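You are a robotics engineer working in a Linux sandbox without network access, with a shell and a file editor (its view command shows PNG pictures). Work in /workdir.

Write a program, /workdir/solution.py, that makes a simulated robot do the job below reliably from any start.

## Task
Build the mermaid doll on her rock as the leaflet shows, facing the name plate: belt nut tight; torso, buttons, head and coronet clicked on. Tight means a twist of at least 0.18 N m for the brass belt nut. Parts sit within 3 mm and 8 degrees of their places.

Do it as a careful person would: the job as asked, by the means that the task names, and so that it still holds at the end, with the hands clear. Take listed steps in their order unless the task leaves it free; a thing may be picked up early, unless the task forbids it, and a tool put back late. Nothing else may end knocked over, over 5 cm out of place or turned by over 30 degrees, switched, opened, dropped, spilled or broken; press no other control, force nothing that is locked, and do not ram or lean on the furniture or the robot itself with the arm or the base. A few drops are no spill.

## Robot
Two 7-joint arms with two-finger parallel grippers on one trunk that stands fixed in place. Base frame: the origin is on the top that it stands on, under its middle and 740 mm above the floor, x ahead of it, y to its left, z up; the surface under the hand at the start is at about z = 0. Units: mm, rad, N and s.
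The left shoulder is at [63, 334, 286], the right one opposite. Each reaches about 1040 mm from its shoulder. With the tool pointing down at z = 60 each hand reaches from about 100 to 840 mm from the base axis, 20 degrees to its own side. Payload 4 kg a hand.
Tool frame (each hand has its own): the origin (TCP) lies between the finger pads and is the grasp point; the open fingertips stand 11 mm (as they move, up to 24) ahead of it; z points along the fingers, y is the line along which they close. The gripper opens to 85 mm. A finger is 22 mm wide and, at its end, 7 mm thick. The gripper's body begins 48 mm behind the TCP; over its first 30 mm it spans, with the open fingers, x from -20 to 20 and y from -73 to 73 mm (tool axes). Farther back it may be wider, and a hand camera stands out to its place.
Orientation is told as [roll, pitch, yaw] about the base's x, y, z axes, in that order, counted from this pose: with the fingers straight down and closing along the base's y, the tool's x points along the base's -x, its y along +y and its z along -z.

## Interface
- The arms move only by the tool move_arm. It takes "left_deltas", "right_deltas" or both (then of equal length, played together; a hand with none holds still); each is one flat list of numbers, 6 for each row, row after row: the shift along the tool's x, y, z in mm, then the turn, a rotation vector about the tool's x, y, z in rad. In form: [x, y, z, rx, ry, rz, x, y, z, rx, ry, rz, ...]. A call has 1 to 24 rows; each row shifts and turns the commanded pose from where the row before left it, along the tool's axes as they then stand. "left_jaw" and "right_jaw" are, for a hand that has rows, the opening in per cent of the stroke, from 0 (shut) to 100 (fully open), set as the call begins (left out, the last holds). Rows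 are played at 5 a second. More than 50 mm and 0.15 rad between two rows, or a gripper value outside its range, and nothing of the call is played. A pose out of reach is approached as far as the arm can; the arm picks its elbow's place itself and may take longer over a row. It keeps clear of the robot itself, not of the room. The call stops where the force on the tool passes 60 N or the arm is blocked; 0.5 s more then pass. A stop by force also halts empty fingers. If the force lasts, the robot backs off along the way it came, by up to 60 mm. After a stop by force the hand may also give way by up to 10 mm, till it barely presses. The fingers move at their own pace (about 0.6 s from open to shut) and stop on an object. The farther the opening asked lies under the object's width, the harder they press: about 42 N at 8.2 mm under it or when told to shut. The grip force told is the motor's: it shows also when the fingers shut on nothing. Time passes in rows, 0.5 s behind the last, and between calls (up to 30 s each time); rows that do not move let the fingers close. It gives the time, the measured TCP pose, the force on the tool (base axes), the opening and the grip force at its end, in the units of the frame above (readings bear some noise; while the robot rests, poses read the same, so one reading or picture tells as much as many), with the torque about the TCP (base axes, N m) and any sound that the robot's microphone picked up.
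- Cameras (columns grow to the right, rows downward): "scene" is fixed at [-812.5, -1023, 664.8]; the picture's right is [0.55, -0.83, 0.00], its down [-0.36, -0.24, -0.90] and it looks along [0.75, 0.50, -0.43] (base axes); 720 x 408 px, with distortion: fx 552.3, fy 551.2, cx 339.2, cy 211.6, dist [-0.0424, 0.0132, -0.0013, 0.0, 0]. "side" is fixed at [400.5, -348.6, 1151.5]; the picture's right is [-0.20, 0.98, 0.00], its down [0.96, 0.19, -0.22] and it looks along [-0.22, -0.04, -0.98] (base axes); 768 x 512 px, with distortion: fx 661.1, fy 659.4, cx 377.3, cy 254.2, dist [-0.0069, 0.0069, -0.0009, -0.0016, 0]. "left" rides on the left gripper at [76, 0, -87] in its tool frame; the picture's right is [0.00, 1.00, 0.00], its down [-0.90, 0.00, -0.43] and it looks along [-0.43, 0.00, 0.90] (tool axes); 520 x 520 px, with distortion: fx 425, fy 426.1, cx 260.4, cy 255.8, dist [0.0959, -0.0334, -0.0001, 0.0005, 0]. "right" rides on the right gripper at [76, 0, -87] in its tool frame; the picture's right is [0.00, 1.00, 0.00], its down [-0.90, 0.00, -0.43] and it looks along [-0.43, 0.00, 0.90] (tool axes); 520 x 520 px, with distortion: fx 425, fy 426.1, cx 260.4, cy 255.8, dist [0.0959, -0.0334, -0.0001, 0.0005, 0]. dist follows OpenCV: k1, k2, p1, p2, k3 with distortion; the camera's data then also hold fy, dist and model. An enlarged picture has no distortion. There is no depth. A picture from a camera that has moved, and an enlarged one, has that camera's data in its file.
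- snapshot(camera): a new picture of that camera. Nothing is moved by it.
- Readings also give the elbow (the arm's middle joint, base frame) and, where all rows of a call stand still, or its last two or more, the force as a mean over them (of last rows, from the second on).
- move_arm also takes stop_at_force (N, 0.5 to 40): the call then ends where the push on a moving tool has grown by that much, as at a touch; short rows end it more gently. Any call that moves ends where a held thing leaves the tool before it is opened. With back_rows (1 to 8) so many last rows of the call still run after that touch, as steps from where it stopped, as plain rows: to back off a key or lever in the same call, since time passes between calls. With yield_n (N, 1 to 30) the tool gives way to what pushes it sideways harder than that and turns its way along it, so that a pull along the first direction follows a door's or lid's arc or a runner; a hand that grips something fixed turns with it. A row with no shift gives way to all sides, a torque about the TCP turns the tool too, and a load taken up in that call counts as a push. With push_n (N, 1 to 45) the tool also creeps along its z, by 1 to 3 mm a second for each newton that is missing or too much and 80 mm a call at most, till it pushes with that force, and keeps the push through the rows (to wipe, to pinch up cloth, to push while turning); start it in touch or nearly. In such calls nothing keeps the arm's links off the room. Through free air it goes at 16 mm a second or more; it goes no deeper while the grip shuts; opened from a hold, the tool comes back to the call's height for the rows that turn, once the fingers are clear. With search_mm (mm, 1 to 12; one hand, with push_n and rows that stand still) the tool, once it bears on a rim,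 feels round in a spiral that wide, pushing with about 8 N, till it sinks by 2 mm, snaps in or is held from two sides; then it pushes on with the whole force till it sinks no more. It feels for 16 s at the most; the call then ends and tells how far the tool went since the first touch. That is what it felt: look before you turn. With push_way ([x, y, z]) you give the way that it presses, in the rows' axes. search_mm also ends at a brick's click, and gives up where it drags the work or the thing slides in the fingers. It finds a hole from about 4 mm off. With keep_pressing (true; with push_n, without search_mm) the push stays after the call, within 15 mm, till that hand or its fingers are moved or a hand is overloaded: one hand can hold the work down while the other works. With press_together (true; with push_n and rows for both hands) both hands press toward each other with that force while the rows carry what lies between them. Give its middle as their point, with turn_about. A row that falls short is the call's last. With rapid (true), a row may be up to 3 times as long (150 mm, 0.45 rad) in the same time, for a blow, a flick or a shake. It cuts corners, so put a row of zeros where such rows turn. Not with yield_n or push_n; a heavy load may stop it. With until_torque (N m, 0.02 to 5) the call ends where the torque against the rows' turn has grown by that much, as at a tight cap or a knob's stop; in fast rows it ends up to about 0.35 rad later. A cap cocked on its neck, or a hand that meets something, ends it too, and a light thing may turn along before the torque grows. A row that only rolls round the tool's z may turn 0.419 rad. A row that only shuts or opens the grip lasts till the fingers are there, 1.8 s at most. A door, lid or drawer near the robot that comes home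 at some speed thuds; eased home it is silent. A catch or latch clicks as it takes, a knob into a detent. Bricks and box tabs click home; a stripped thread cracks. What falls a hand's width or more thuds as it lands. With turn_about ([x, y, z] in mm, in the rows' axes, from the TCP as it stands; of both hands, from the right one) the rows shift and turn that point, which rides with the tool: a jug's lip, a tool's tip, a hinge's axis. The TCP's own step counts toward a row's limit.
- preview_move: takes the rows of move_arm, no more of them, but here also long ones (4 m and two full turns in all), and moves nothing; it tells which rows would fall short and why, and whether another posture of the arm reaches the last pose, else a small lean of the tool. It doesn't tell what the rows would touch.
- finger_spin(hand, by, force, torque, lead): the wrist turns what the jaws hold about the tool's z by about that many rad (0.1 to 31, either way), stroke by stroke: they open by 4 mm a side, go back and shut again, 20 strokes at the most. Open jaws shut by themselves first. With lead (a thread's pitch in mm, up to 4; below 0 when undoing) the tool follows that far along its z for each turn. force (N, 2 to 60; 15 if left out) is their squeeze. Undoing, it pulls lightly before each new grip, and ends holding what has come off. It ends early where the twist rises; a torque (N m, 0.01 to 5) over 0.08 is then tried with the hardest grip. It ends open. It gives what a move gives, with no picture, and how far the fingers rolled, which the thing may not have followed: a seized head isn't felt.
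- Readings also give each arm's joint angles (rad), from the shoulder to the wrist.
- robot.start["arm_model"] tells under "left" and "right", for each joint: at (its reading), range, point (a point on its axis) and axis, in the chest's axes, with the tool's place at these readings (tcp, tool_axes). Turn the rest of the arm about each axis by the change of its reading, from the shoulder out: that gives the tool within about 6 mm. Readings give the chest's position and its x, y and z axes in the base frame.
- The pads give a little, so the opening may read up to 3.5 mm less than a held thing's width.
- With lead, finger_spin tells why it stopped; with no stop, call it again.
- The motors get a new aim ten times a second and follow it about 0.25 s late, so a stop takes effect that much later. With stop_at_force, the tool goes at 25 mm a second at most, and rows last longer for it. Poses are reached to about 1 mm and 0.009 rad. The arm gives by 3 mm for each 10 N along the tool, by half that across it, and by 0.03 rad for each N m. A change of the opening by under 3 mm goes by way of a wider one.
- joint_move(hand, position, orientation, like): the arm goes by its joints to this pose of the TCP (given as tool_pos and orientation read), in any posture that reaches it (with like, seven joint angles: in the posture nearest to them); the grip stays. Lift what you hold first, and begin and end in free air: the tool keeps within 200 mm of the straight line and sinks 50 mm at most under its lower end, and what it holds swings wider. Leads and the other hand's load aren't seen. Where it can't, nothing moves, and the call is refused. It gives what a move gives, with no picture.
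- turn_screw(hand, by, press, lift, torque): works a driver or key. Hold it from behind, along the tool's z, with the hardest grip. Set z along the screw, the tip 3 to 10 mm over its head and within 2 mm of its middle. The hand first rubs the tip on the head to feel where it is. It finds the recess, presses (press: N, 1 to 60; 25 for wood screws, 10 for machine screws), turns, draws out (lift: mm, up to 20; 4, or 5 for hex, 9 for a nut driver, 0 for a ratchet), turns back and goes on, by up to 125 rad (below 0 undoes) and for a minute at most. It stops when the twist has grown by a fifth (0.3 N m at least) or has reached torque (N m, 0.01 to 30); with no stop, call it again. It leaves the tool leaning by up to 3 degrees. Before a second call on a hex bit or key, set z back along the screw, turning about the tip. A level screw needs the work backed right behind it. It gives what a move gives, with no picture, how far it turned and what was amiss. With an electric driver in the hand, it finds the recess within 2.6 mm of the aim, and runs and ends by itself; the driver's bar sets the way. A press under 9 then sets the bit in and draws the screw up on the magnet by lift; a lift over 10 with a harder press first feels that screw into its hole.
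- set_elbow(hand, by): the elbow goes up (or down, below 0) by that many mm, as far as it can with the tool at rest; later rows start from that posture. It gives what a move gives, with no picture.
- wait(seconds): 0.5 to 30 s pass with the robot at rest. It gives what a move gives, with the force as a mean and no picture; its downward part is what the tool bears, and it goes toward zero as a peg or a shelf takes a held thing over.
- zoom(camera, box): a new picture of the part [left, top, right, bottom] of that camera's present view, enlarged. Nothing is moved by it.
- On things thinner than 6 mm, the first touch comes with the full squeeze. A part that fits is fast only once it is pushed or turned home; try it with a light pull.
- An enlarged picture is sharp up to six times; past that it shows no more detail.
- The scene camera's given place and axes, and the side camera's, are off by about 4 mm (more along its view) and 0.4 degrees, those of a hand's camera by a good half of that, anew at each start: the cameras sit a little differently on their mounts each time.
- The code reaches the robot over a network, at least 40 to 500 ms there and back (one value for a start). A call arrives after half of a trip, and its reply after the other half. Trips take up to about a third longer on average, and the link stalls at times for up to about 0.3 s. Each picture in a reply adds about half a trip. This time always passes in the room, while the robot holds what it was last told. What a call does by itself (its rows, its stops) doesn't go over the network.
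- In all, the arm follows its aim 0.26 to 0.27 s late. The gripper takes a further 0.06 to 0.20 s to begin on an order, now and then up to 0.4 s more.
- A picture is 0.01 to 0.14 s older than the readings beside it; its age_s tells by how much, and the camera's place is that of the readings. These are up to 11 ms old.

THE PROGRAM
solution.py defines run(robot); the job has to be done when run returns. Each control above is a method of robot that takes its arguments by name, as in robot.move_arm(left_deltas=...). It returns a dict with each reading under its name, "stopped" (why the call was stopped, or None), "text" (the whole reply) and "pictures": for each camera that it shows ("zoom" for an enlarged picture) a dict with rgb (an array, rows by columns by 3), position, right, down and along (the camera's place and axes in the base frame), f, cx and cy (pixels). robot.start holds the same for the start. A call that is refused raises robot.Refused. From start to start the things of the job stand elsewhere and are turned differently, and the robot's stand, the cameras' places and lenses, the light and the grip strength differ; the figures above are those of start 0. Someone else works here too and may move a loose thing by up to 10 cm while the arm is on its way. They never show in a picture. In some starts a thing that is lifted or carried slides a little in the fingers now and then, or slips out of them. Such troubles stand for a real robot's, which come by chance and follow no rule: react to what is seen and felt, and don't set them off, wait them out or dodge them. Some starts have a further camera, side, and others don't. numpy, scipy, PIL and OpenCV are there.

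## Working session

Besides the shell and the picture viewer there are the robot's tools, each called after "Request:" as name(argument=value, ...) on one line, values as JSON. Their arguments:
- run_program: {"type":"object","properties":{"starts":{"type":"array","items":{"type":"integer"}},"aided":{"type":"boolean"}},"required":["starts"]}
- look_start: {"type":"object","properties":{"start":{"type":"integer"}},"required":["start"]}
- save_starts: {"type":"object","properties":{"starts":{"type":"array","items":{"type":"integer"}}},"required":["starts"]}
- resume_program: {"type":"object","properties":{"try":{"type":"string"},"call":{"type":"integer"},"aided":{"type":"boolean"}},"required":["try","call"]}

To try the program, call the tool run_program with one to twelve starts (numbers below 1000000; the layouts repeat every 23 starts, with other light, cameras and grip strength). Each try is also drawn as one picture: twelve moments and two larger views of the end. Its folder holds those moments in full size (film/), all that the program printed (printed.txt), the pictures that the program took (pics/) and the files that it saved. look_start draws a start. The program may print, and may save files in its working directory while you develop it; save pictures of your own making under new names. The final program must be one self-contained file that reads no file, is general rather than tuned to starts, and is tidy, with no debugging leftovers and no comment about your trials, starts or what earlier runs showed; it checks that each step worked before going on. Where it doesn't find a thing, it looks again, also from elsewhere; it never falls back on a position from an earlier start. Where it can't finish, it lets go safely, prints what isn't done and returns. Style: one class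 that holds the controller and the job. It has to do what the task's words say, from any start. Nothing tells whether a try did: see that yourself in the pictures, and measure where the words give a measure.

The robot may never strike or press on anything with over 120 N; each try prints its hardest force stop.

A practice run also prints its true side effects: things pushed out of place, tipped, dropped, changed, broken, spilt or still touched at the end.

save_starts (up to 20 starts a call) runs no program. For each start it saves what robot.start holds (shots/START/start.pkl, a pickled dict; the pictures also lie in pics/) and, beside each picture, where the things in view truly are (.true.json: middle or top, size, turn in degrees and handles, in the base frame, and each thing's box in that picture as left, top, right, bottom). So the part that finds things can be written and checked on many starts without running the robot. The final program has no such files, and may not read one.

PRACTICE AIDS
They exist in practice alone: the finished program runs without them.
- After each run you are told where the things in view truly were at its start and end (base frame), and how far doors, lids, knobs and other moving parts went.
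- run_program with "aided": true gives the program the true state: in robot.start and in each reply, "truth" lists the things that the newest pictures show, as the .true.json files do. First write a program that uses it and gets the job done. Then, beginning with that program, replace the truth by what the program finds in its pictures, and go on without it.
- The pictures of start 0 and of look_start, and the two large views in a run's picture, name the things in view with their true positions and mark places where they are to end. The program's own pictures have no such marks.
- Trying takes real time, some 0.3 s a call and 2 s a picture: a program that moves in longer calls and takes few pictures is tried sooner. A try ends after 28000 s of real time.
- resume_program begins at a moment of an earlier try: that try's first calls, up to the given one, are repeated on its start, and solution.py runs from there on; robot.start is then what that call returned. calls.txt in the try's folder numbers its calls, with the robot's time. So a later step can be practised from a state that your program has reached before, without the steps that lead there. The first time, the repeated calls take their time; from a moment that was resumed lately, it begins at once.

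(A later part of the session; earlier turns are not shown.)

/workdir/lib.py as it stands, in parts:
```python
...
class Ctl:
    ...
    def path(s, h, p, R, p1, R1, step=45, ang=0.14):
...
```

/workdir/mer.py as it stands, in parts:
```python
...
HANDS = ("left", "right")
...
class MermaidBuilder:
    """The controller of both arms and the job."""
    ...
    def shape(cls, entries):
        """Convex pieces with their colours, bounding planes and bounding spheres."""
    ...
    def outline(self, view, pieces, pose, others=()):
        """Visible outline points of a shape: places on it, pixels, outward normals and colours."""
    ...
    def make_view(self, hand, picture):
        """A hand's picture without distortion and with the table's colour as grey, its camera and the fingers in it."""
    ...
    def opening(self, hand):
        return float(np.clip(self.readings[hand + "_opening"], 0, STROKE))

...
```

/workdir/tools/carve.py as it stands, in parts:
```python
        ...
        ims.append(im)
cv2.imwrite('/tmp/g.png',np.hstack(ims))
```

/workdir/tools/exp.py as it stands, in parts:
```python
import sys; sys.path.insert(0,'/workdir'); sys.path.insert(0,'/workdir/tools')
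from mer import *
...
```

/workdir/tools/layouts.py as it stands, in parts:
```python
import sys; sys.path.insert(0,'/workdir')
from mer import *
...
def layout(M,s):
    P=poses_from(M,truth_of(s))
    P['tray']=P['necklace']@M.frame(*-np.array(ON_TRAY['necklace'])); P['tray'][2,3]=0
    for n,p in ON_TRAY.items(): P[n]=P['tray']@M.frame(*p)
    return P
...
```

Request:
run_program(starts=[100,101,102,103,104,105,106,107,112,114,115,117], aided=true)

```text
start 100: the program ran to its end; ended at 78 s after 27 calls; force stops 0; side effects: none; picture: runs/015_start100/film.png
truly, at the start (base frame, mm): display rock middle [208.0, -464.0, 88.0], turned -99.0 degrees; pink tail fin middle [230.0, -268.0, 6.0], turned -135.0 degrees; purple tail section middle [266.0, -156.0, 12.0], turned -114.0 degrees; blue tail section middle [381.0, -300.0, 12.0], turned -99.0 degrees; teal tail section middle [352.0, -184.0, 12.0], turned -87.0 degrees; green tail section middle [301.0, -301.0, 12.0], turned -111.0 degrees; yellow hip frill middle [429.0, -228.0, 5.0], turned -90.0 degrees; right doll arm middle [272.0, -719.0, 53.0], turned -119.0 degrees; left doll arm middle [236.0, -782.0, 53.0], turned -119.0 degrees; pearl necklace middle [110.0, -686.0, 12.0], turned -119.0 degrees; red yarn wig middle [160.0, -775.0, 47.0], turned -119.0 degrees; red coral middle [103.0, -242.0, 31.0], turned -73.0 degrees; felt seaweed middle [26.0, -125.0, 35.0], turned -69.0 degrees; orange starfish middle [185.0, -199.0, 7.0], turned -99.0 degrees; white sea urchin middle [483.0, -157.0, 10.0], turned -101.0 degrees; brass belt nut middle [376.0, -110.0, 6.0], turned -114.0 degrees
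truly, at the end (base frame, mm): display rock middle [208.0, -464.0, 88.0], turned -99.0 degrees; pink tail fin middle [230.0, -268.0, 6.0], turned -135.0 degrees; purple tail section middle [266.0, -156.0, 12.0], turned -114.0 degrees; blue tail section middle [381.0, -300.0, 12.0], turned -99.0 degrees; teal tail section middle [352.0, -184.0, 12.0], turned -87.0 degrees; green tail section middle [301.0, -301.0, 12.0], turned -111.0 degrees; yellow hip frill middle [429.0, -228.0, 5.0], turned -90.0 degrees; right doll arm middle [272.0, -719.0, 53.0], turned -119.0 degrees; left doll arm middle [236.0, -782.0, 53.0], turned -119.0 degrees; pearl necklace middle [110.0, -686.0, 12.0], turned -119.0 degrees; red yarn wig middle [160.0, -775.0, 47.0], turned -119.0 degrees; red coral middle [103.0, -242.0, 31.0], turned -73.0 degrees; felt seaweed middle [26.0, -125.0, 35.0], turned -69.0 degrees; orange starfish middle [185.0, -199.0, 7.0], turned -99.0 degrees; white sea urchin middle [483.0, -157.0, 10.0], turned -101.0 degrees; brass belt nut middle [376.0, -110.0, 6.0], turned -114.0 degrees
left 300 450 22.9
left 300 130 26.1
right 300 -150 45.4
right 300 -450 48.4
right 200 -700 57.0
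right -2.478137008473771 60.6
right -0.8145888368122332 66.6
right 0.8489593348493045 74.5
right 2.5125075065108424 77.7

start 101: the program ran to its end; ended at 132 s after 44 calls; force stops 0; side effects: none; picture: runs/015_start101/film.png
truly, at the start (base frame, mm): display rock middle [279.0, 101.0, 88.0], turned -99.0 degrees; pink tail fin middle [214.0, 275.0, 6.0], turned -82.0 degrees; purple tail section middle [171.0, 456.0, 12.0], turned -106.0 degrees; blue tail section middle [452.0, 266.0, 12.0], turned -99.0 degrees; teal tail section middle [394.0, 346.0, 12.0], turned -99.0 degrees; green tail section middle [371.0, 264.0, 12.0], turned -99.0 degrees; yellow hip frill middle [496.0, 336.0, 5.0], turned -101.0 degrees; right doll arm middle [364.0, -137.0, 53.0], turned -102.0 degrees; left doll arm middle [348.0, -208.0, 53.0], turned -102.0 degrees; pearl necklace middle [199.0, -153.0, 12.0], turned -102.0 degrees; red yarn wig middle [273.0, -224.0, 47.0], turned -102.0 degrees; red coral middle [320.0, 357.0, 31.0], turned -99.0 degrees; felt seaweed middle [327.0, 421.0, 35.0], turned -120.0 degrees; orange starfish middle [151.0, 361.0, 7.0], turned -113.0 degrees; white sea urchin middle [569.0, 393.0, 10.0], turned -104.0 degrees; brass belt nut middle [416.0, 424.0, 6.0], turned -99.0 degrees
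truly, at the end (base frame, mm): display rock middle [279.0, 101.0, 88.0], turned -99.0 degrees; pink tail fin middle [214.0, 275.0, 6.0], turned -82.0 degrees; purple tail section middle [171.0, 456.0, 12.0], turned -106.0 degrees; blue tail section middle [452.0, 266.0, 12.0], turned -99.0 degrees; teal tail section middle [394.0, 346.0, 12.0], turned -99.0 degrees; green tail section middle [371.0, 264.0, 12.0], turned -99.0 degrees; yellow hip frill middle [496.0, 336.0, 5.0], turned -101.0 degrees; right doll arm middle [364.0, -137.0, 53.0], turned -102.0 degrees; left doll arm middle [348.0, -208.0, 53.0], turned -102.0 degrees; pearl necklace middle [199.0, -153.0, 12.0], turned -102.0 degrees; red yarn wig middle [273.0, -224.0, 47.0], turned -102.0 degrees; red coral middle [320.0, 357.0, 31.0], turned -99.0 degrees; felt seaweed middle [327.0, 421.0, 35.0], turned -120.0 degrees; orange starfish middle [151.0, 361.0, 7.0], turned -113.0 degrees; white sea urchin middle [569.0, 393.0, 10.0], turned -104.0 degrees; brass belt nut middle [416.0, 424.0, 6.0], turned -99.0 degrees
left 300 450 20.4
left 300 130 23.9
right 300 -150 44.7
right 300 -450 48.1
right 200 -700 57.3
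left -2.469651584570707 70.5
left -0.8275338174421414 78.8
left 0.8145839496864244 86.5
left 2.45670171681499 90.2
right -2.440322527076807 111.6
right -0.8515187364781882 119.7
right 0.7372850541204308 123.5
right 2.3260888447190498 131.6

start 102: the program ran to its end; ended at 128 s after 44 calls; force stops 0; side effects: none; picture: runs/015_start102/film.png
truly, at the start (base frame, mm): display rock middle [279.0, 101.0, 88.0], turned -99.0 degrees; pink tail fin middle [164.0, 245.0, 6.0], turned -103.0 degrees; purple tail section middle [337.0, 431.0, 12.0], turned -99.0 degrees; blue tail section middle [452.0, 266.0, 12.0], turned -99.0 degrees; teal tail section middle [394.0, 346.0, 12.0], turned -99.0 degrees; green tail section middle [371.0, 264.0, 12.0], turned -99.0 degrees; yellow hip frill middle [491.0, 334.0, 5.0], turned -97.0 degrees; right doll arm middle [356.0, -128.0, 53.0], turned -100.0 degrees; left doll arm middle [344.0, -200.0, 53.0], turned -99.0 degrees; pearl necklace middle [192.0, -153.0, 12.0], turned -99.0 degrees; red yarn wig middle [270.0, -220.0, 47.0], turned -99.0 degrees; red coral middle [320.0, 357.0, 31.0], turned -99.0 degrees; felt seaweed middle [255.0, 476.0, 35.0], turned -70.0 degrees; orange starfish middle [168.0, 397.0, 7.0], turned -68.0 degrees; white sea urchin middle [526.0, 404.0, 10.0], turned -123.0 degrees; brass belt nut middle [416.0, 424.0, 6.0], turned -99.0 degrees
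truly, at the end (base frame, mm): display rock middle [279.0, 101.0, 88.0], turned -99.0 degrees; pink tail fin middle [164.0, 245.0, 6.0], turned -103.0 degrees; purple tail section middle [337.0, 431.0, 12.0], turned -99.0 degrees; blue tail section middle [452.0, 266.0, 12.0], turned -99.0 degrees; teal tail section middle [394.0, 346.0, 12.0], turned -99.0 degrees; green tail section middle [371.0, 264.0, 12.0], turned -99.0 degrees; yellow hip frill middle [491.0, 334.0, 5.0], turned -97.0 degrees; right doll arm middle [356.0, -128.0, 53.0], turned -100.0 degrees; left doll arm middle [344.0, -200.0, 53.0], turned -99.0 degrees; pearl necklace middle [192.0, -153.0, 12.0], turned -99.0 degrees; red yarn wig middle [270.0, -220.0, 47.0], turned -99.0 degrees; red coral middle [320.0, 357.0, 31.0], turned -99.0 degrees; felt seaweed middle [255.0, 476.0, 35.0], turned -70.0 degrees; orange starfish middle [168.0, 397.0, 7.0], turned -68.0 degrees; white sea urchin middle [526.0, 404.0, 10.0], turned -123.0 degrees; brass belt nut middle [416.0, 424.0, 6.0], turned -99.0 degrees
left 300 450 30.0
left 300 130 32.8
right 300 -150 51.5
right 300 -450 54.1
right 200 -700 62.4
left -2.469651584570707 74.1
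left -0.8275338174421414 81.4
left 0.8145839496864244 88.1
left 2.45670171681499 91.0
right -2.440322527076807 110.2
right -0.8515187364781882 117.4
right 0.7372850541204308 120.4
right 2.3260888447190498 127.5

start 103: the program ran to its end; ended at 124 s after 44 calls; force stops 0; side effects: none; picture: runs/015_start103/film.png
truly, at the start (base frame, mm): display rock middle [279.0, 101.0, 88.0], turned -99.0 degrees; pink tail fin middle [219.0, 232.0, 6.0], turned -89.0 degrees; purple tail section middle [335.0, 433.0, 12.0], turned -131.0 degrees; blue tail section middle [452.0, 266.0, 12.0], turned -99.0 degrees; teal tail section middle [394.0, 346.0, 12.0], turned -99.0 degrees; green tail section middle [371.0, 264.0, 12.0], turned -99.0 degrees; yellow hip frill middle [446.0, 348.0, 5.0], turned -130.0 degrees; right doll arm middle [277.0, -124.0, 53.0], turned -115.0 degrees; left doll arm middle [247.0, -190.0, 53.0], turned -114.0 degrees; pearl necklace middle [113.0, -105.0, 12.0], turned -115.0 degrees; red yarn wig middle [170.0, -190.0, 47.0], turned -115.0 degrees; red coral middle [199.0, 341.0, 31.0], turned -115.0 degrees; felt seaweed middle [191.0, 406.0, 35.0], turned -136.0 degrees; orange starfish middle [283.0, 373.0, 7.0], turned -81.0 degrees; white sea urchin middle [528.0, 401.0, 10.0], turned -64.0 degrees; brass belt nut middle [416.0, 424.0, 6.0], turned -99.0 degrees
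truly, at the end (base frame, mm): display rock middle [279.0, 101.0, 88.0], turned -99.0 degrees; pink tail fin middle [219.0, 232.0, 6.0], turned -89.0 degrees; purple tail section middle [335.0, 433.0, 12.0], turned -131.0 degrees; blue tail section middle [452.0, 266.0, 12.0], turned -99.0 degrees; teal tail section middle [394.0, 346.0, 12.0], turned -99.0 degrees; green tail section middle [371.0, 264.0, 12.0], turned -99.0 degrees; yellow hip frill middle [446.0, 348.0, 5.0], turned -130.0 degrees; right doll arm middle [277.0, -124.0, 53.0], turned -115.0 degrees; left doll arm middle [247.0, -190.0, 53.0], turned -114.0 degrees; pearl necklace middle [113.0, -105.0, 12.0], turned -115.0 degrees; red yarn wig middle [170.0, -190.0, 47.0], turned -115.0 degrees; red coral middle [199.0, 341.0, 31.0], turned -115.0 degrees; felt seaweed middle [191.0, 406.0, 35.0], turned -136.0 degrees; orange starfish middle [283.0, 373.0, 7.0], turned -81.0 degrees; white sea urchin middle [528.0, 401.0, 10.0], turned -64.0 degrees; brass belt nut middle [416.0, 424.0, 6.0], turned -99.0 degrees
left 300 450 19.9
left 300 130 23.1
right 300 -150 42.5
right 300 -450 45.5
right 200 -700 54.2
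left -2.469651584570707 66.6
left -0.8275338174421414 74.3
left 0.8145839496864244 81.5
left 2.45670171681499 84.8
right -2.440322527076807 104.8
right -0.8515187364781882 112.5
right 0.7372850541204308 115.8
right 2.3260888447190498 123.5

start 104: the program ran to its end; ended at 117 s after 44 calls; force stops 0; side effects: none; picture: runs/015_start104/film.png
truly, at the start (base frame, mm): display rock middle [279.0, 101.0, 88.0], turned -99.0 degrees; pink tail fin middle [224.0, 241.0, 6.0], turned -112.0 degrees; purple tail section middle [337.0, 431.0, 12.0], turned -99.0 degrees; blue tail section middle [452.0, 266.0, 12.0], turned -99.0 degrees; teal tail section middle [393.0, 345.0, 12.0], turned -108.0 degrees; green tail section middle [371.0, 264.0, 12.0], turned -99.0 degrees; yellow hip frill middle [474.0, 344.0, 5.0], turned -99.0 degrees; right doll arm middle [343.0, -126.0, 53.0], turned -111.0 degrees; left doll arm middle [318.0, -194.0, 53.0], turned -111.0 degrees; pearl necklace middle [178.0, -118.0, 12.0], turned -111.0 degrees; red yarn wig middle [241.0, -198.0, 47.0], turned -111.0 degrees; red coral middle [320.0, 357.0, 31.0], turned -99.0 degrees; felt seaweed middle [271.0, 450.0, 35.0], turned -122.0 degrees; orange starfish middle [206.0, 378.0, 7.0], turned -101.0 degrees; white sea urchin middle [499.0, 413.0, 10.0], turned -116.0 degrees; brass belt nut middle [416.0, 424.0, 6.0], turned -99.0 degrees
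truly, at the end (base frame, mm): display rock middle [279.0, 101.0, 88.0], turned -99.0 degrees; pink tail fin middle [224.0, 241.0, 6.0], turned -112.0 degrees; purple tail section middle [337.0, 431.0, 12.0], turned -99.0 degrees; blue tail section middle [452.0, 266.0, 12.0], turned -99.0 degrees; teal tail section middle [393.0, 345.0, 12.0], turned -108.0 degrees; green tail section middle [371.0, 264.0, 12.0], turned -99.0 degrees; yellow hip frill middle [474.0, 344.0, 5.0], turned -99.0 degrees; right doll arm middle [343.0, -126.0, 53.0], turned -111.0 degrees; left doll arm middle [318.0, -194.0, 53.0], turned -111.0 degrees; pearl necklace middle [178.0, -118.0, 12.0], turned -111.0 degrees; red yarn wig middle [241.0, -198.0, 47.0], turned -111.0 degrees; red coral middle [320.0, 357.0, 31.0], turned -99.0 degrees; felt seaweed middle [271.0, 450.0, 35.0], turned -122.0 degrees; orange starfish middle [206.0, 378.0, 7.0], turned -101.0 degrees; white sea urchin middle [499.0, 413.0, 10.0], turned -116.0 degrees; brass belt nut middle [416.0, 424.0, 6.0], turned -99.0 degrees
left 300 450 18.7
left 300 130 21.5
right 300 -150 40.4
right 300 -450 43.0
right 200 -700 51.2
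left -2.469651584570707 63.1
left -0.8275338174421414 70.3
left 0.8145839496864244 77.0
left 2.45670171681499 80.0
right -2.440322527076807 99.2
right -0.8515187364781882 106.4
right 0.7372850541204308 109.4
right 2.3260888447190498 116.6

start 105: the program ran to its end; ended at 116 s after 44 calls; force stops 0; side effects: none; picture: runs/015_start105/film.png
truly, at the start (base frame, mm): display rock middle [279.0, 101.0, 88.0], turned -99.0 degrees; pink tail fin middle [207.0, 273.0, 6.0], turned -111.0 degrees; purple tail section middle [226.0, 476.0, 12.0], turned -97.0 degrees; blue tail section middle [452.0, 266.0, 12.0], turned -99.0 degrees; teal tail section middle [394.0, 346.0, 12.0], turned -99.0 degrees; green tail section middle [371.0, 264.0, 12.0], turned -99.0 degrees; yellow hip frill middle [494.0, 332.0, 5.0], turned -87.0 degrees; right doll arm middle [347.0, -118.0, 53.0], turned -103.0 degrees; left doll arm middle [331.0, -188.0, 53.0], turned -103.0 degrees; pearl necklace middle [182.0, -133.0, 12.0], turned -103.0 degrees; red yarn wig middle [255.0, -204.0, 47.0], turned -103.0 degrees; red coral middle [171.0, 366.0, 31.0], turned -123.0 degrees; felt seaweed middle [324.0, 395.0, 35.0], turned -114.0 degrees; orange starfish middle [266.0, 350.0, 7.0], turned -122.0 degrees; white sea urchin middle [568.0, 399.0, 10.0], turned -121.0 degrees; brass belt nut middle [415.0, 423.0, 6.0], turned -105.0 degrees
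truly, at the end (base frame, mm): display rock middle [279.0, 101.0, 88.0], turned -99.0 degrees; pink tail fin middle [207.0, 273.0, 6.0], turned -111.0 degrees; purple tail section middle [226.0, 476.0, 12.0], turned -97.0 degrees; blue tail section middle [452.0, 266.0, 12.0], turned -99.0 degrees; teal tail section middle [394.0, 346.0, 12.0], turned -99.0 degrees; green tail section middle [371.0, 264.0, 12.0], turned -99.0 degrees; yellow hip frill middle [494.0, 332.0, 5.0], turned -87.0 degrees; right doll arm middle [347.0, -118.0, 53.0], turned -103.0 degrees; left doll arm middle [331.0, -188.0, 53.0], turned -103.0 degrees; pearl necklace middle [182.0, -133.0, 12.0], turned -103.0 degrees; red yarn wig middle [255.0, -204.0, 47.0], turned -103.0 degrees; red coral middle [171.0, 366.0, 31.0], turned -123.0 degrees; felt seaweed middle [324.0, 395.0, 35.0], turned -114.0 degrees; orange starfish middle [266.0, 350.0, 7.0], turned -122.0 degrees; white sea urchin middle [568.0, 399.0, 10.0], turned -121.0 degrees; brass belt nut middle [415.0, 423.0, 6.0], turned -105.0 degrees
left 300 450 18.7
left 300 130 21.5
right 300 -150 40.1
right 300 -450 42.6
right 200 -700 50.9
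left -2.469651584570707 62.7
left -0.8275338174421414 69.9
left 0.8145839496864244 76.5
left 2.45670171681499 79.3
right -2.440322527076807 98.4
right -0.8515187364781882 105.5
right 0.7372850541204308 108.4
right 2.3260888447190498 115.5

start 106: the program ran to its end; ended at 116 s after 44 calls; force stops 0; side effects: none; picture: runs/015_start106/film.png
truly, at the start (base frame, mm): display rock middle [279.0, 101.0, 88.0], turned -99.0 degrees; pink tail fin middle [145.0, 233.0, 6.0], turned -95.0 degrees; purple tail section middle [201.0, 421.0, 12.0], turned -82.0 degrees; blue tail section middle [452.0, 266.0, 12.0], turned -99.0 degrees; teal tail section middle [394.0, 346.0, 12.0], turned -99.0 degrees; green tail section middle [371.0, 264.0, 12.0], turned -99.0 degrees; yellow hip frill middle [451.0, 363.0, 5.0], turned -136.0 degrees; right doll arm middle [326.0, -114.0, 53.0], turned -108.0 degrees; left doll arm middle [303.0, -182.0, 53.0], turned -108.0 degrees; pearl necklace middle [161.0, -113.0, 12.0], turned -108.0 degrees; red yarn wig middle [227.0, -190.0, 47.0], turned -108.0 degrees; red coral middle [184.0, 342.0, 31.0], turned -95.0 degrees; felt seaweed middle [315.0, 443.0, 35.0], turned -81.0 degrees; orange starfish middle [276.0, 371.0, 7.0], turned -117.0 degrees; white sea urchin middle [562.0, 422.0, 10.0], turned -97.0 degrees; brass belt nut middle [416.0, 424.0, 6.0], turned -99.0 degrees
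truly, at the end (base frame, mm): display rock middle [279.0, 101.0, 88.0], turned -99.0 degrees; pink tail fin middle [145.0, 233.0, 6.0], turned -95.0 degrees; purple tail section middle [201.0, 421.0, 12.0], turned -82.0 degrees; blue tail section middle [452.0, 266.0, 12.0], turned -99.0 degrees; teal tail section middle [394.0, 346.0, 12.0], turned -99.0 degrees; green tail section middle [371.0, 264.0, 12.0], turned -99.0 degrees; yellow hip frill middle [451.0, 363.0, 5.0], turned -136.0 degrees; right doll arm middle [326.0, -114.0, 53.0], turned -108.0 degrees; left doll arm middle [303.0, -182.0, 53.0], turned -108.0 degrees; pearl necklace middle [161.0, -113.0, 12.0], turned -108.0 degrees; red yarn wig middle [227.0, -190.0, 47.0], turned -108.0 degrees; red coral middle [184.0, 342.0, 31.0], turned -95.0 degrees; felt seaweed middle [315.0, 443.0, 35.0], turned -81.0 degrees; orange starfish middle [276.0, 371.0, 7.0], turned -117.0 degrees; white sea urchin middle [562.0, 422.0, 10.0], turned -97.0 degrees; brass belt nut middle [416.0, 424.0, 6.0], turned -99.0 degrees
left 300 450 17.6
left 300 130 20.5
right 300 -150 39.4
right 300 -450 42.0
right 200 -700 50.3
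left -2.469651584570707 62.2
left -0.8275338174421414 69.5
left 0.8145839496864244 76.2
left 2.45670171681499 79.2
right -2.440322527076807 98.5
right -0.8515187364781882 105.8
right 0.7372850541204308 108.8
right 2.3260888447190498 116.1

start 107: the program ran to its end; ended at 128 s after 44 calls; force stops 0; side effects: none; picture: runs/015_start107/film.png
truly, at the start (base frame, mm): display rock middle [279.0, 101.0, 88.0], turned -99.0 degrees; pink tail fin middle [153.0, 271.0, 6.0], turned -138.0 degrees; purple tail section middle [293.0, 356.0, 12.0], turned -111.0 degrees; blue tail section middle [452.0, 266.0, 12.0], turned -99.0 degrees; teal tail section middle [394.0, 346.0, 12.0], turned -99.0 degrees; green tail section middle [371.0, 264.0, 12.0], turned -99.0 degrees; yellow hip frill middle [497.0, 356.0, 5.0], turned -123.0 degrees; right doll arm middle [335.0, -106.0, 53.0], turned -108.0 degrees; left doll arm middle [313.0, -175.0, 53.0], turned -108.0 degrees; pearl necklace middle [169.0, -107.0, 12.0], turned -108.0 degrees; red yarn wig middle [236.0, -184.0, 47.0], turned -108.0 degrees; red coral middle [190.0, 383.0, 31.0], turned -110.0 degrees; felt seaweed middle [298.0, 439.0, 35.0], turned -135.0 degrees; orange starfish middle [234.0, 320.0, 7.0], turned -84.0 degrees; white sea urchin middle [547.0, 419.0, 10.0], turned -71.0 degrees; brass belt nut middle [416.0, 424.0, 6.0], turned -99.0 degrees
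truly, at the end (base frame, mm): display rock middle [279.0, 101.0, 88.0], turned -99.0 degrees; pink tail fin middle [153.0, 271.0, 6.0], turned -138.0 degrees; purple tail section middle [293.0, 356.0, 12.0], turned -111.0 degrees; blue tail section middle [452.0, 266.0, 12.0], turned -99.0 degrees; teal tail section middle [394.0, 346.0, 12.0], turned -99.0 degrees; green tail section middle [371.0, 264.0, 12.0], turned -99.0 degrees; yellow hip frill middle [497.0, 356.0, 5.0], turned -123.0 degrees; right doll arm middle [335.0, -106.0, 53.0], turned -108.0 degrees; left doll arm middle [313.0, -175.0, 53.0], turned -108.0 degrees; pearl necklace middle [169.0, -107.0, 12.0], turned -108.0 degrees; red yarn wig middle [236.0, -184.0, 47.0], turned -108.0 degrees; red coral middle [190.0, 383.0, 31.0], turned -110.0 degrees; felt seaweed middle [298.0, 439.0, 35.0], turned -135.0 degrees; orange starfish middle [234.0, 320.0, 7.0], turned -84.0 degrees; white sea urchin middle [547.0, 419.0, 10.0], turned -71.0 degrees; brass belt nut middle [416.0, 424.0, 6.0], turned -99.0 degrees
left 300 450 28.8
left 300 130 31.7
right 300 -150 50.7
right 300 -450 53.4
right 200 -700 61.6
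left -2.469651584570707 73.6
left -0.8275338174421414 80.8
left 0.8145839496864244 87.6
left 2.45670171681499 90.6
right -2.440322527076807 109.9
right -0.8515187364781882 117.2
right 0.7372850541204308 120.3
right 2.3260888447190498 127.5

start 112: the program ran to its end; ended at 90 s after 29 calls; force stops 0; side effects: none; picture: runs/015_start112/film.png
truly, at the start (base frame, mm): display rock middle [208.0, -464.0, 88.0], turned -99.0 degrees; pink tail fin middle [229.0, -317.0, 6.0], turned -108.0 degrees; purple tail section middle [241.0, -155.0, 12.0], turned -111.0 degrees; blue tail section middle [381.0, -300.0, 12.0], turned -99.0 degrees; teal tail section middle [323.0, -219.0, 12.0], turned -99.0 degrees; green tail section middle [300.0, -302.0, 12.0], turned -99.0 degrees; yellow hip frill middle [420.0, -236.0, 5.0], turned -109.0 degrees; right doll arm middle [235.0, -698.0, 53.0], turned -99.0 degrees; left doll arm middle [223.0, -769.0, 53.0], turned -99.0 degrees; pearl necklace middle [71.0, -724.0, 12.0], turned -99.0 degrees; red yarn wig middle [149.0, -790.0, 47.0], turned -99.0 degrees; red coral middle [108.0, -183.0, 31.0], turned -69.0 degrees; felt seaweed middle [138.0, -137.0, 35.0], turned -112.0 degrees; orange starfish middle [193.0, -211.0, 7.0], turned -79.0 degrees; white sea urchin middle [471.0, -175.0, 10.0], turned -74.0 degrees; brass belt nut middle [345.0, -142.0, 6.0], turned -99.0 degrees
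truly, at the end (base frame, mm): display rock middle [208.0, -464.0, 88.0], turned -99.0 degrees; pink tail fin middle [229.0, -317.0, 6.0], turned -108.0 degrees; purple tail section middle [241.0, -155.0, 12.0], turned -111.0 degrees; blue tail section middle [381.0, -300.0, 12.0], turned -99.0 degrees; teal tail section middle [323.0, -219.0, 12.0], turned -99.0 degrees; green tail section middle [300.0, -302.0, 12.0], turned -99.0 degrees; yellow hip frill middle [420.0, -236.0, 5.0], turned -109.0 degrees; right doll arm middle [235.0, -698.0, 53.0], turned -99.0 degrees; left doll arm middle [223.0, -769.0, 53.0], turned -99.0 degrees; pearl necklace middle [71.0, -724.0, 12.0], turned -99.0 degrees; red yarn wig middle [149.0, -790.0, 47.0], turned -99.0 degrees; red coral middle [108.0, -183.0, 31.0], turned -69.0 degrees; felt seaweed middle [138.0, -137.0, 35.0], turned -112.0 degrees; orange starfish middle [193.0, -211.0, 7.0], turned -79.0 degrees; white sea urchin middle [471.0, -175.0, 10.0], turned -74.0 degrees; brass belt nut middle [345.0, -142.0, 6.0], turned -99.0 degrees
left 300 450 31.4
left 300 130 34.8
right 300 -150 55.2
right 300 -450 58.5
right 200 -700 67.6
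right -2.478137008473771 71.5
right -0.8145888368122332 78.1
right 0.8489593348493045 86.2
right 2.5125075065108424 89.8

start 114: the program ran to its end; ended at 82 s after 29 calls; force stops 0; side effects: none; picture: runs/015_start114/film.png
truly, at the start (base frame, mm): display rock middle [208.0, -464.0, 88.0], turned -99.0 degrees; pink tail fin middle [230.0, -275.0, 6.0], turned -113.0 degrees; purple tail section middle [276.0, -158.0, 12.0], turned -106.0 degrees; blue tail section middle [381.0, -300.0, 12.0], turned -99.0 degrees; teal tail section middle [323.0, -219.0, 12.0], turned -99.0 degrees; green tail section middle [300.0, -302.0, 12.0], turned -99.0 degrees; yellow hip frill middle [426.0, -212.0, 5.0], turned -117.0 degrees; right doll arm middle [240.0, -687.0, 53.0], turned -99.0 degrees; left doll arm middle [229.0, -758.0, 53.0], turned -98.0 degrees; pearl necklace middle [77.0, -714.0, 12.0], turned -99.0 degrees; red yarn wig middle [155.0, -779.0, 47.0], turned -99.0 degrees; red coral middle [110.0, -216.0, 31.0], turned -125.0 degrees; felt seaweed middle [165.0, -124.0, 35.0], turned -92.0 degrees; orange starfish middle [180.0, -194.0, 7.0], turned -114.0 degrees; white sea urchin middle [509.0, -174.0, 10.0], turned -112.0 degrees; brass belt nut middle [345.0, -142.0, 6.0], turned -99.0 degrees
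truly, at the end (base frame, mm): display rock middle [208.0, -464.0, 88.0], turned -99.0 degrees; pink tail fin middle [230.0, -275.0, 6.0], turned -113.0 degrees; purple tail section middle [276.0, -158.0, 12.0], turned -106.0 degrees; blue tail section middle [381.0, -300.0, 12.0], turned -99.0 degrees; teal tail section middle [323.0, -219.0, 12.0], turned -99.0 degrees; green tail section middle [300.0, -302.0, 12.0], turned -99.0 degrees; yellow hip frill middle [426.0, -212.0, 5.0], turned -117.0 degrees; right doll arm middle [240.0, -687.0, 53.0], turned -99.0 degrees; left doll arm middle [229.0, -758.0, 53.0], turned -98.0 degrees; pearl necklace middle [77.0, -714.0, 12.0], turned -99.0 degrees; red yarn wig middle [155.0, -779.0, 47.0], turned -99.0 degrees; red coral middle [110.0, -216.0, 31.0], turned -125.0 degrees; felt seaweed middle [165.0, -124.0, 35.0], turned -92.0 degrees; orange starfish middle [180.0, -194.0, 7.0], turned -114.0 degrees; white sea urchin middle [509.0, -174.0, 10.0], turned -112.0 degrees; brass belt nut middle [345.0, -142.0, 6.0], turned -99.0 degrees
left 300 450 28.9
left 300 130 31.9
right 300 -150 51.0
right 300 -450 53.7
right 200 -700 62.1
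right -2.478137008473771 65.5
right -0.8145888368122332 71.3
right 0.8489593348493045 78.7
right 2.5125075065108424 81.7

start 115: the program ran to its end; ended at 81 s after 29 calls; force stops 0; side effects: none; picture: runs/015_start115/film.png
truly, at the start (base frame, mm): display rock middle [208.0, -464.0, 88.0], turned -99.0 degrees; pink tail fin middle [206.0, -297.0, 6.0], turned -99.0 degrees; purple tail section middle [238.0, -188.0, 12.0], turned -75.0 degrees; blue tail section middle [381.0, -300.0, 12.0], turned -99.0 degrees; teal tail section middle [340.0, -219.0, 12.0], turned -98.0 degrees; green tail section middle [300.0, -302.0, 12.0], turned -99.0 degrees; yellow hip frill middle [427.0, -226.0, 5.0], turned -125.0 degrees; right doll arm middle [253.0, -692.0, 53.0], turned -107.0 degrees; left doll arm middle [232.0, -761.0, 53.0], turned -106.0 degrees; pearl necklace middle [87.0, -696.0, 12.0], turned -107.0 degrees; red yarn wig middle [156.0, -772.0, 47.0], turned -107.0 degrees; red coral middle [114.0, -249.0, 31.0], turned -80.0 degrees; felt seaweed middle [140.0, -105.0, 35.0], turned -85.0 degrees; orange starfish middle [152.0, -180.0, 7.0], turned -114.0 degrees; white sea urchin middle [435.0, -131.0, 10.0], turned -110.0 degrees; brass belt nut middle [354.0, -135.0, 6.0], turned -104.0 degrees
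truly, at the end (base frame, mm): display rock middle [208.0, -464.0, 88.0], turned -99.0 degrees; pink tail fin middle [206.0, -297.0, 6.0], turned -99.0 degrees; purple tail section middle [238.0, -188.0, 12.0], turned -75.0 degrees; blue tail section middle [381.0, -300.0, 12.0], turned -99.0 degrees; teal tail section middle [340.0, -219.0, 12.0], turned -98.0 degrees; green tail section middle [300.0, -302.0, 12.0], turned -99.0 degrees; yellow hip frill middle [427.0, -226.0, 5.0], turned -125.0 degrees; right doll arm middle [253.0, -692.0, 53.0], turned -107.0 degrees; left doll arm middle [232.0, -761.0, 53.0], turned -106.0 degrees; pearl necklace middle [87.0, -696.0, 12.0], turned -107.0 degrees; red yarn wig middle [156.0, -772.0, 47.0], turned -107.0 degrees; red coral middle [114.0, -249.0, 31.0], turned -80.0 degrees; felt seaweed middle [140.0, -105.0, 35.0], turned -85.0 degrees; orange starfish middle [152.0, -180.0, 7.0], turned -114.0 degrees; white sea urchin middle [435.0, -131.0, 10.0], turned -110.0 degrees; brass belt nut middle [354.0, -135.0, 6.0], turned -104.0 degrees
left 300 450 29.6
left 300 130 32.4
right 300 -150 51.2
right 300 -450 53.8
right 200 -700 62.1
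right -2.478137008473771 65.3
right -0.8145888368122332 71.0
right 0.8489593348493045 78.3
right 2.5125075065108424 81.2

start 117: the program ran to its end; ended at 75 s after 27 calls; force stops 0; side effects: none; picture: runs/015_start117/film.png
truly, at the start (base frame, mm): display rock middle [208.0, -464.0, 88.0], turned -99.0 degrees; pink tail fin middle [203.0, -315.0, 6.0], turned -109.0 degrees; purple tail section middle [247.0, -166.0, 12.0], turned -101.0 degrees; blue tail section middle [381.0, -300.0, 12.0], turned -99.0 degrees; teal tail section middle [323.0, -219.0, 12.0], turned -99.0 degrees; green tail section middle [300.0, -302.0, 12.0], turned -99.0 degrees; yellow hip frill middle [393.0, -206.0, 5.0], turned -103.0 degrees; right doll arm middle [272.0, -705.0, 53.0], turned -107.0 degrees; left doll arm middle [251.0, -774.0, 53.0], turned -107.0 degrees; pearl necklace middle [107.0, -708.0, 12.0], turned -107.0 degrees; red yarn wig middle [175.0, -784.0, 47.0], turned -107.0 degrees; red coral middle [59.0, -209.0, 31.0], turned -134.0 degrees; felt seaweed middle [152.0, -97.0, 35.0], turned -80.0 degrees; orange starfish middle [161.0, -192.0, 7.0], turned -134.0 degrees; white sea urchin middle [430.0, -122.0, 10.0], turned -131.0 degrees; brass belt nut middle [347.0, -143.0, 6.0], turned -98.0 degrees
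truly, at the end (base frame, mm): display rock middle [208.0, -464.0, 88.0], turned -99.0 degrees; pink tail fin middle [203.0, -315.0, 6.0], turned -109.0 degrees; purple tail section middle [247.0, -166.0, 12.0], turned -101.0 degrees; blue tail section middle [381.0, -300.0, 12.0], turned -99.0 degrees; teal tail section middle [323.0, -219.0, 12.0], turned -99.0 degrees; green tail section middle [300.0, -302.0, 12.0], turned -99.0 degrees; yellow hip frill middle [393.0, -206.0, 5.0], turned -103.0 degrees; right doll arm middle [272.0, -705.0, 53.0], turned -107.0 degrees; left doll arm middle [251.0, -774.0, 53.0], turned -107.0 degrees; pearl necklace middle [107.0, -708.0, 12.0], turned -107.0 degrees; red yarn wig middle [175.0, -784.0, 47.0], turned -107.0 degrees; red coral middle [59.0, -209.0, 31.0], turned -134.0 degrees; felt seaweed middle [152.0, -97.0, 35.0], turned -80.0 degrees; orange starfish middle [161.0, -192.0, 7.0], turned -134.0 degrees; white sea urchin middle [430.0, -122.0, 10.0], turned -131.0 degrees; brass belt nut middle [347.0, -143.0, 6.0], turned -98.0 degrees
left 300 450 22.8
left 300 130 25.7
right 300 -150 44.4
right 300 -450 47.1
right 200 -700 55.5
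right -2.478137008473771 58.9
right -0.8145888368122332 64.6
right 0.8489593348493045 72.1
right 2.5125075065108424 75.0
```

```bash
cd /workdir
cat > tools/offline.py <<'E'
import sys; sys.path.insert(0,'/workdir'); sys.path.insert(0,'/workdir/tools')
from layouts import *
import time
np.set_printoptions(precision=1,suppress=True,linewidth=200)
STARTS=[100,101,102,103,104,105,106,107,112,114,115,117]
M=MermaidBuilder(Fake)
def view_of(sh):
    d=dict(sh['picture']); d['rgb']=cv2.imdecode(d['rgb'],1); M.readings[sh['hand']+'_opening']=sh['opening']
    v=M.make_view(sh['hand'],d); v['tag']=sh['tag']; v['who']=sh['hand']; v['name']=sh['tag']; return v
def load(s,keep=False):
    shots,T=pickle.load(open(f'/workdir/runs/015_start{s}/shots.pkl','rb'))
    if not keep: M.white={}; M.mount={h:np.eye(4) for h in HANDS}
    return [view_of(sh) for sh in shots],layout(M,s)
def show(v,size=400):
    return cv2.resize(np.clip(v['rgb']*170,0,255).astype(np.uint8)[...,::-1],(size,size),interpolation=cv2.INTER_AREA)
def overlay(v,things,size=400,others=(),crop=None,text=None):
    im=np.clip(v['rgb']*170,0,255).astype(np.uint8)[...,::-1].copy(); o=np.zeros(2)
    if crop is not None:
        c,r=crop; o=c-r; k=size/(2*r); im=cv2.warpAffine(im,np.array([[k,0,-k*o[0]],[0,k,-k*o[1]]]),(size,size),flags=cv2.INTER_CUBIC)
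    else: k=size/im.shape[1]; im=cv2.resize(im,None,fx=k,fy=k,interpolation=cv2.INTER_AREA); o=o+0.5/k-0.5
    for i,(p,T) in enumerate(things):
        for u in M.outline(v,p,T,[t for j,t in enumerate(things) if j!=i]+list(others))['pixels']:
            cv2.circle(im,tuple(np.round((u-o)*k*16).astype(int)),12,(0,255,0),-1,cv2.LINE_AA,4)
    cv2.putText(im,text or v.get('name',''),(3,12),0,0.45,(0,255,255),1)
    return im
def sheet(ims,n,out='/tmp/g.png'):
    ims=list(ims)
    while len(ims)%n: ims.append(np.zeros_like(ims[0]))
    cv2.imwrite(out,np.vstack([np.hstack(ims[i:i+n]) for i in range(0,len(ims),n)]))
E
python3 - <<'E'
import sys; sys.path.insert(0,'/workdir/tools')
from offline import *
ims=[]
for s in (100,103,107,115):
    V,P=load(s); print(s,M.white); ims+=[show(v,390) for v in V[:5]]
sheet(ims,5)
E
```

```text
100 {'left': array([142., 111.,  93.]), 'right': array([128., 118., 105.])}
103 {'left': array([166., 152., 137.]), 'right': array([149., 140., 123.])}
107 {'left': array([168., 154., 133.]), 'right': array([131., 120., 103.])}
115 {'left': array([121., 107.,  97.]), 'right': array([137., 127., 115.])}
```

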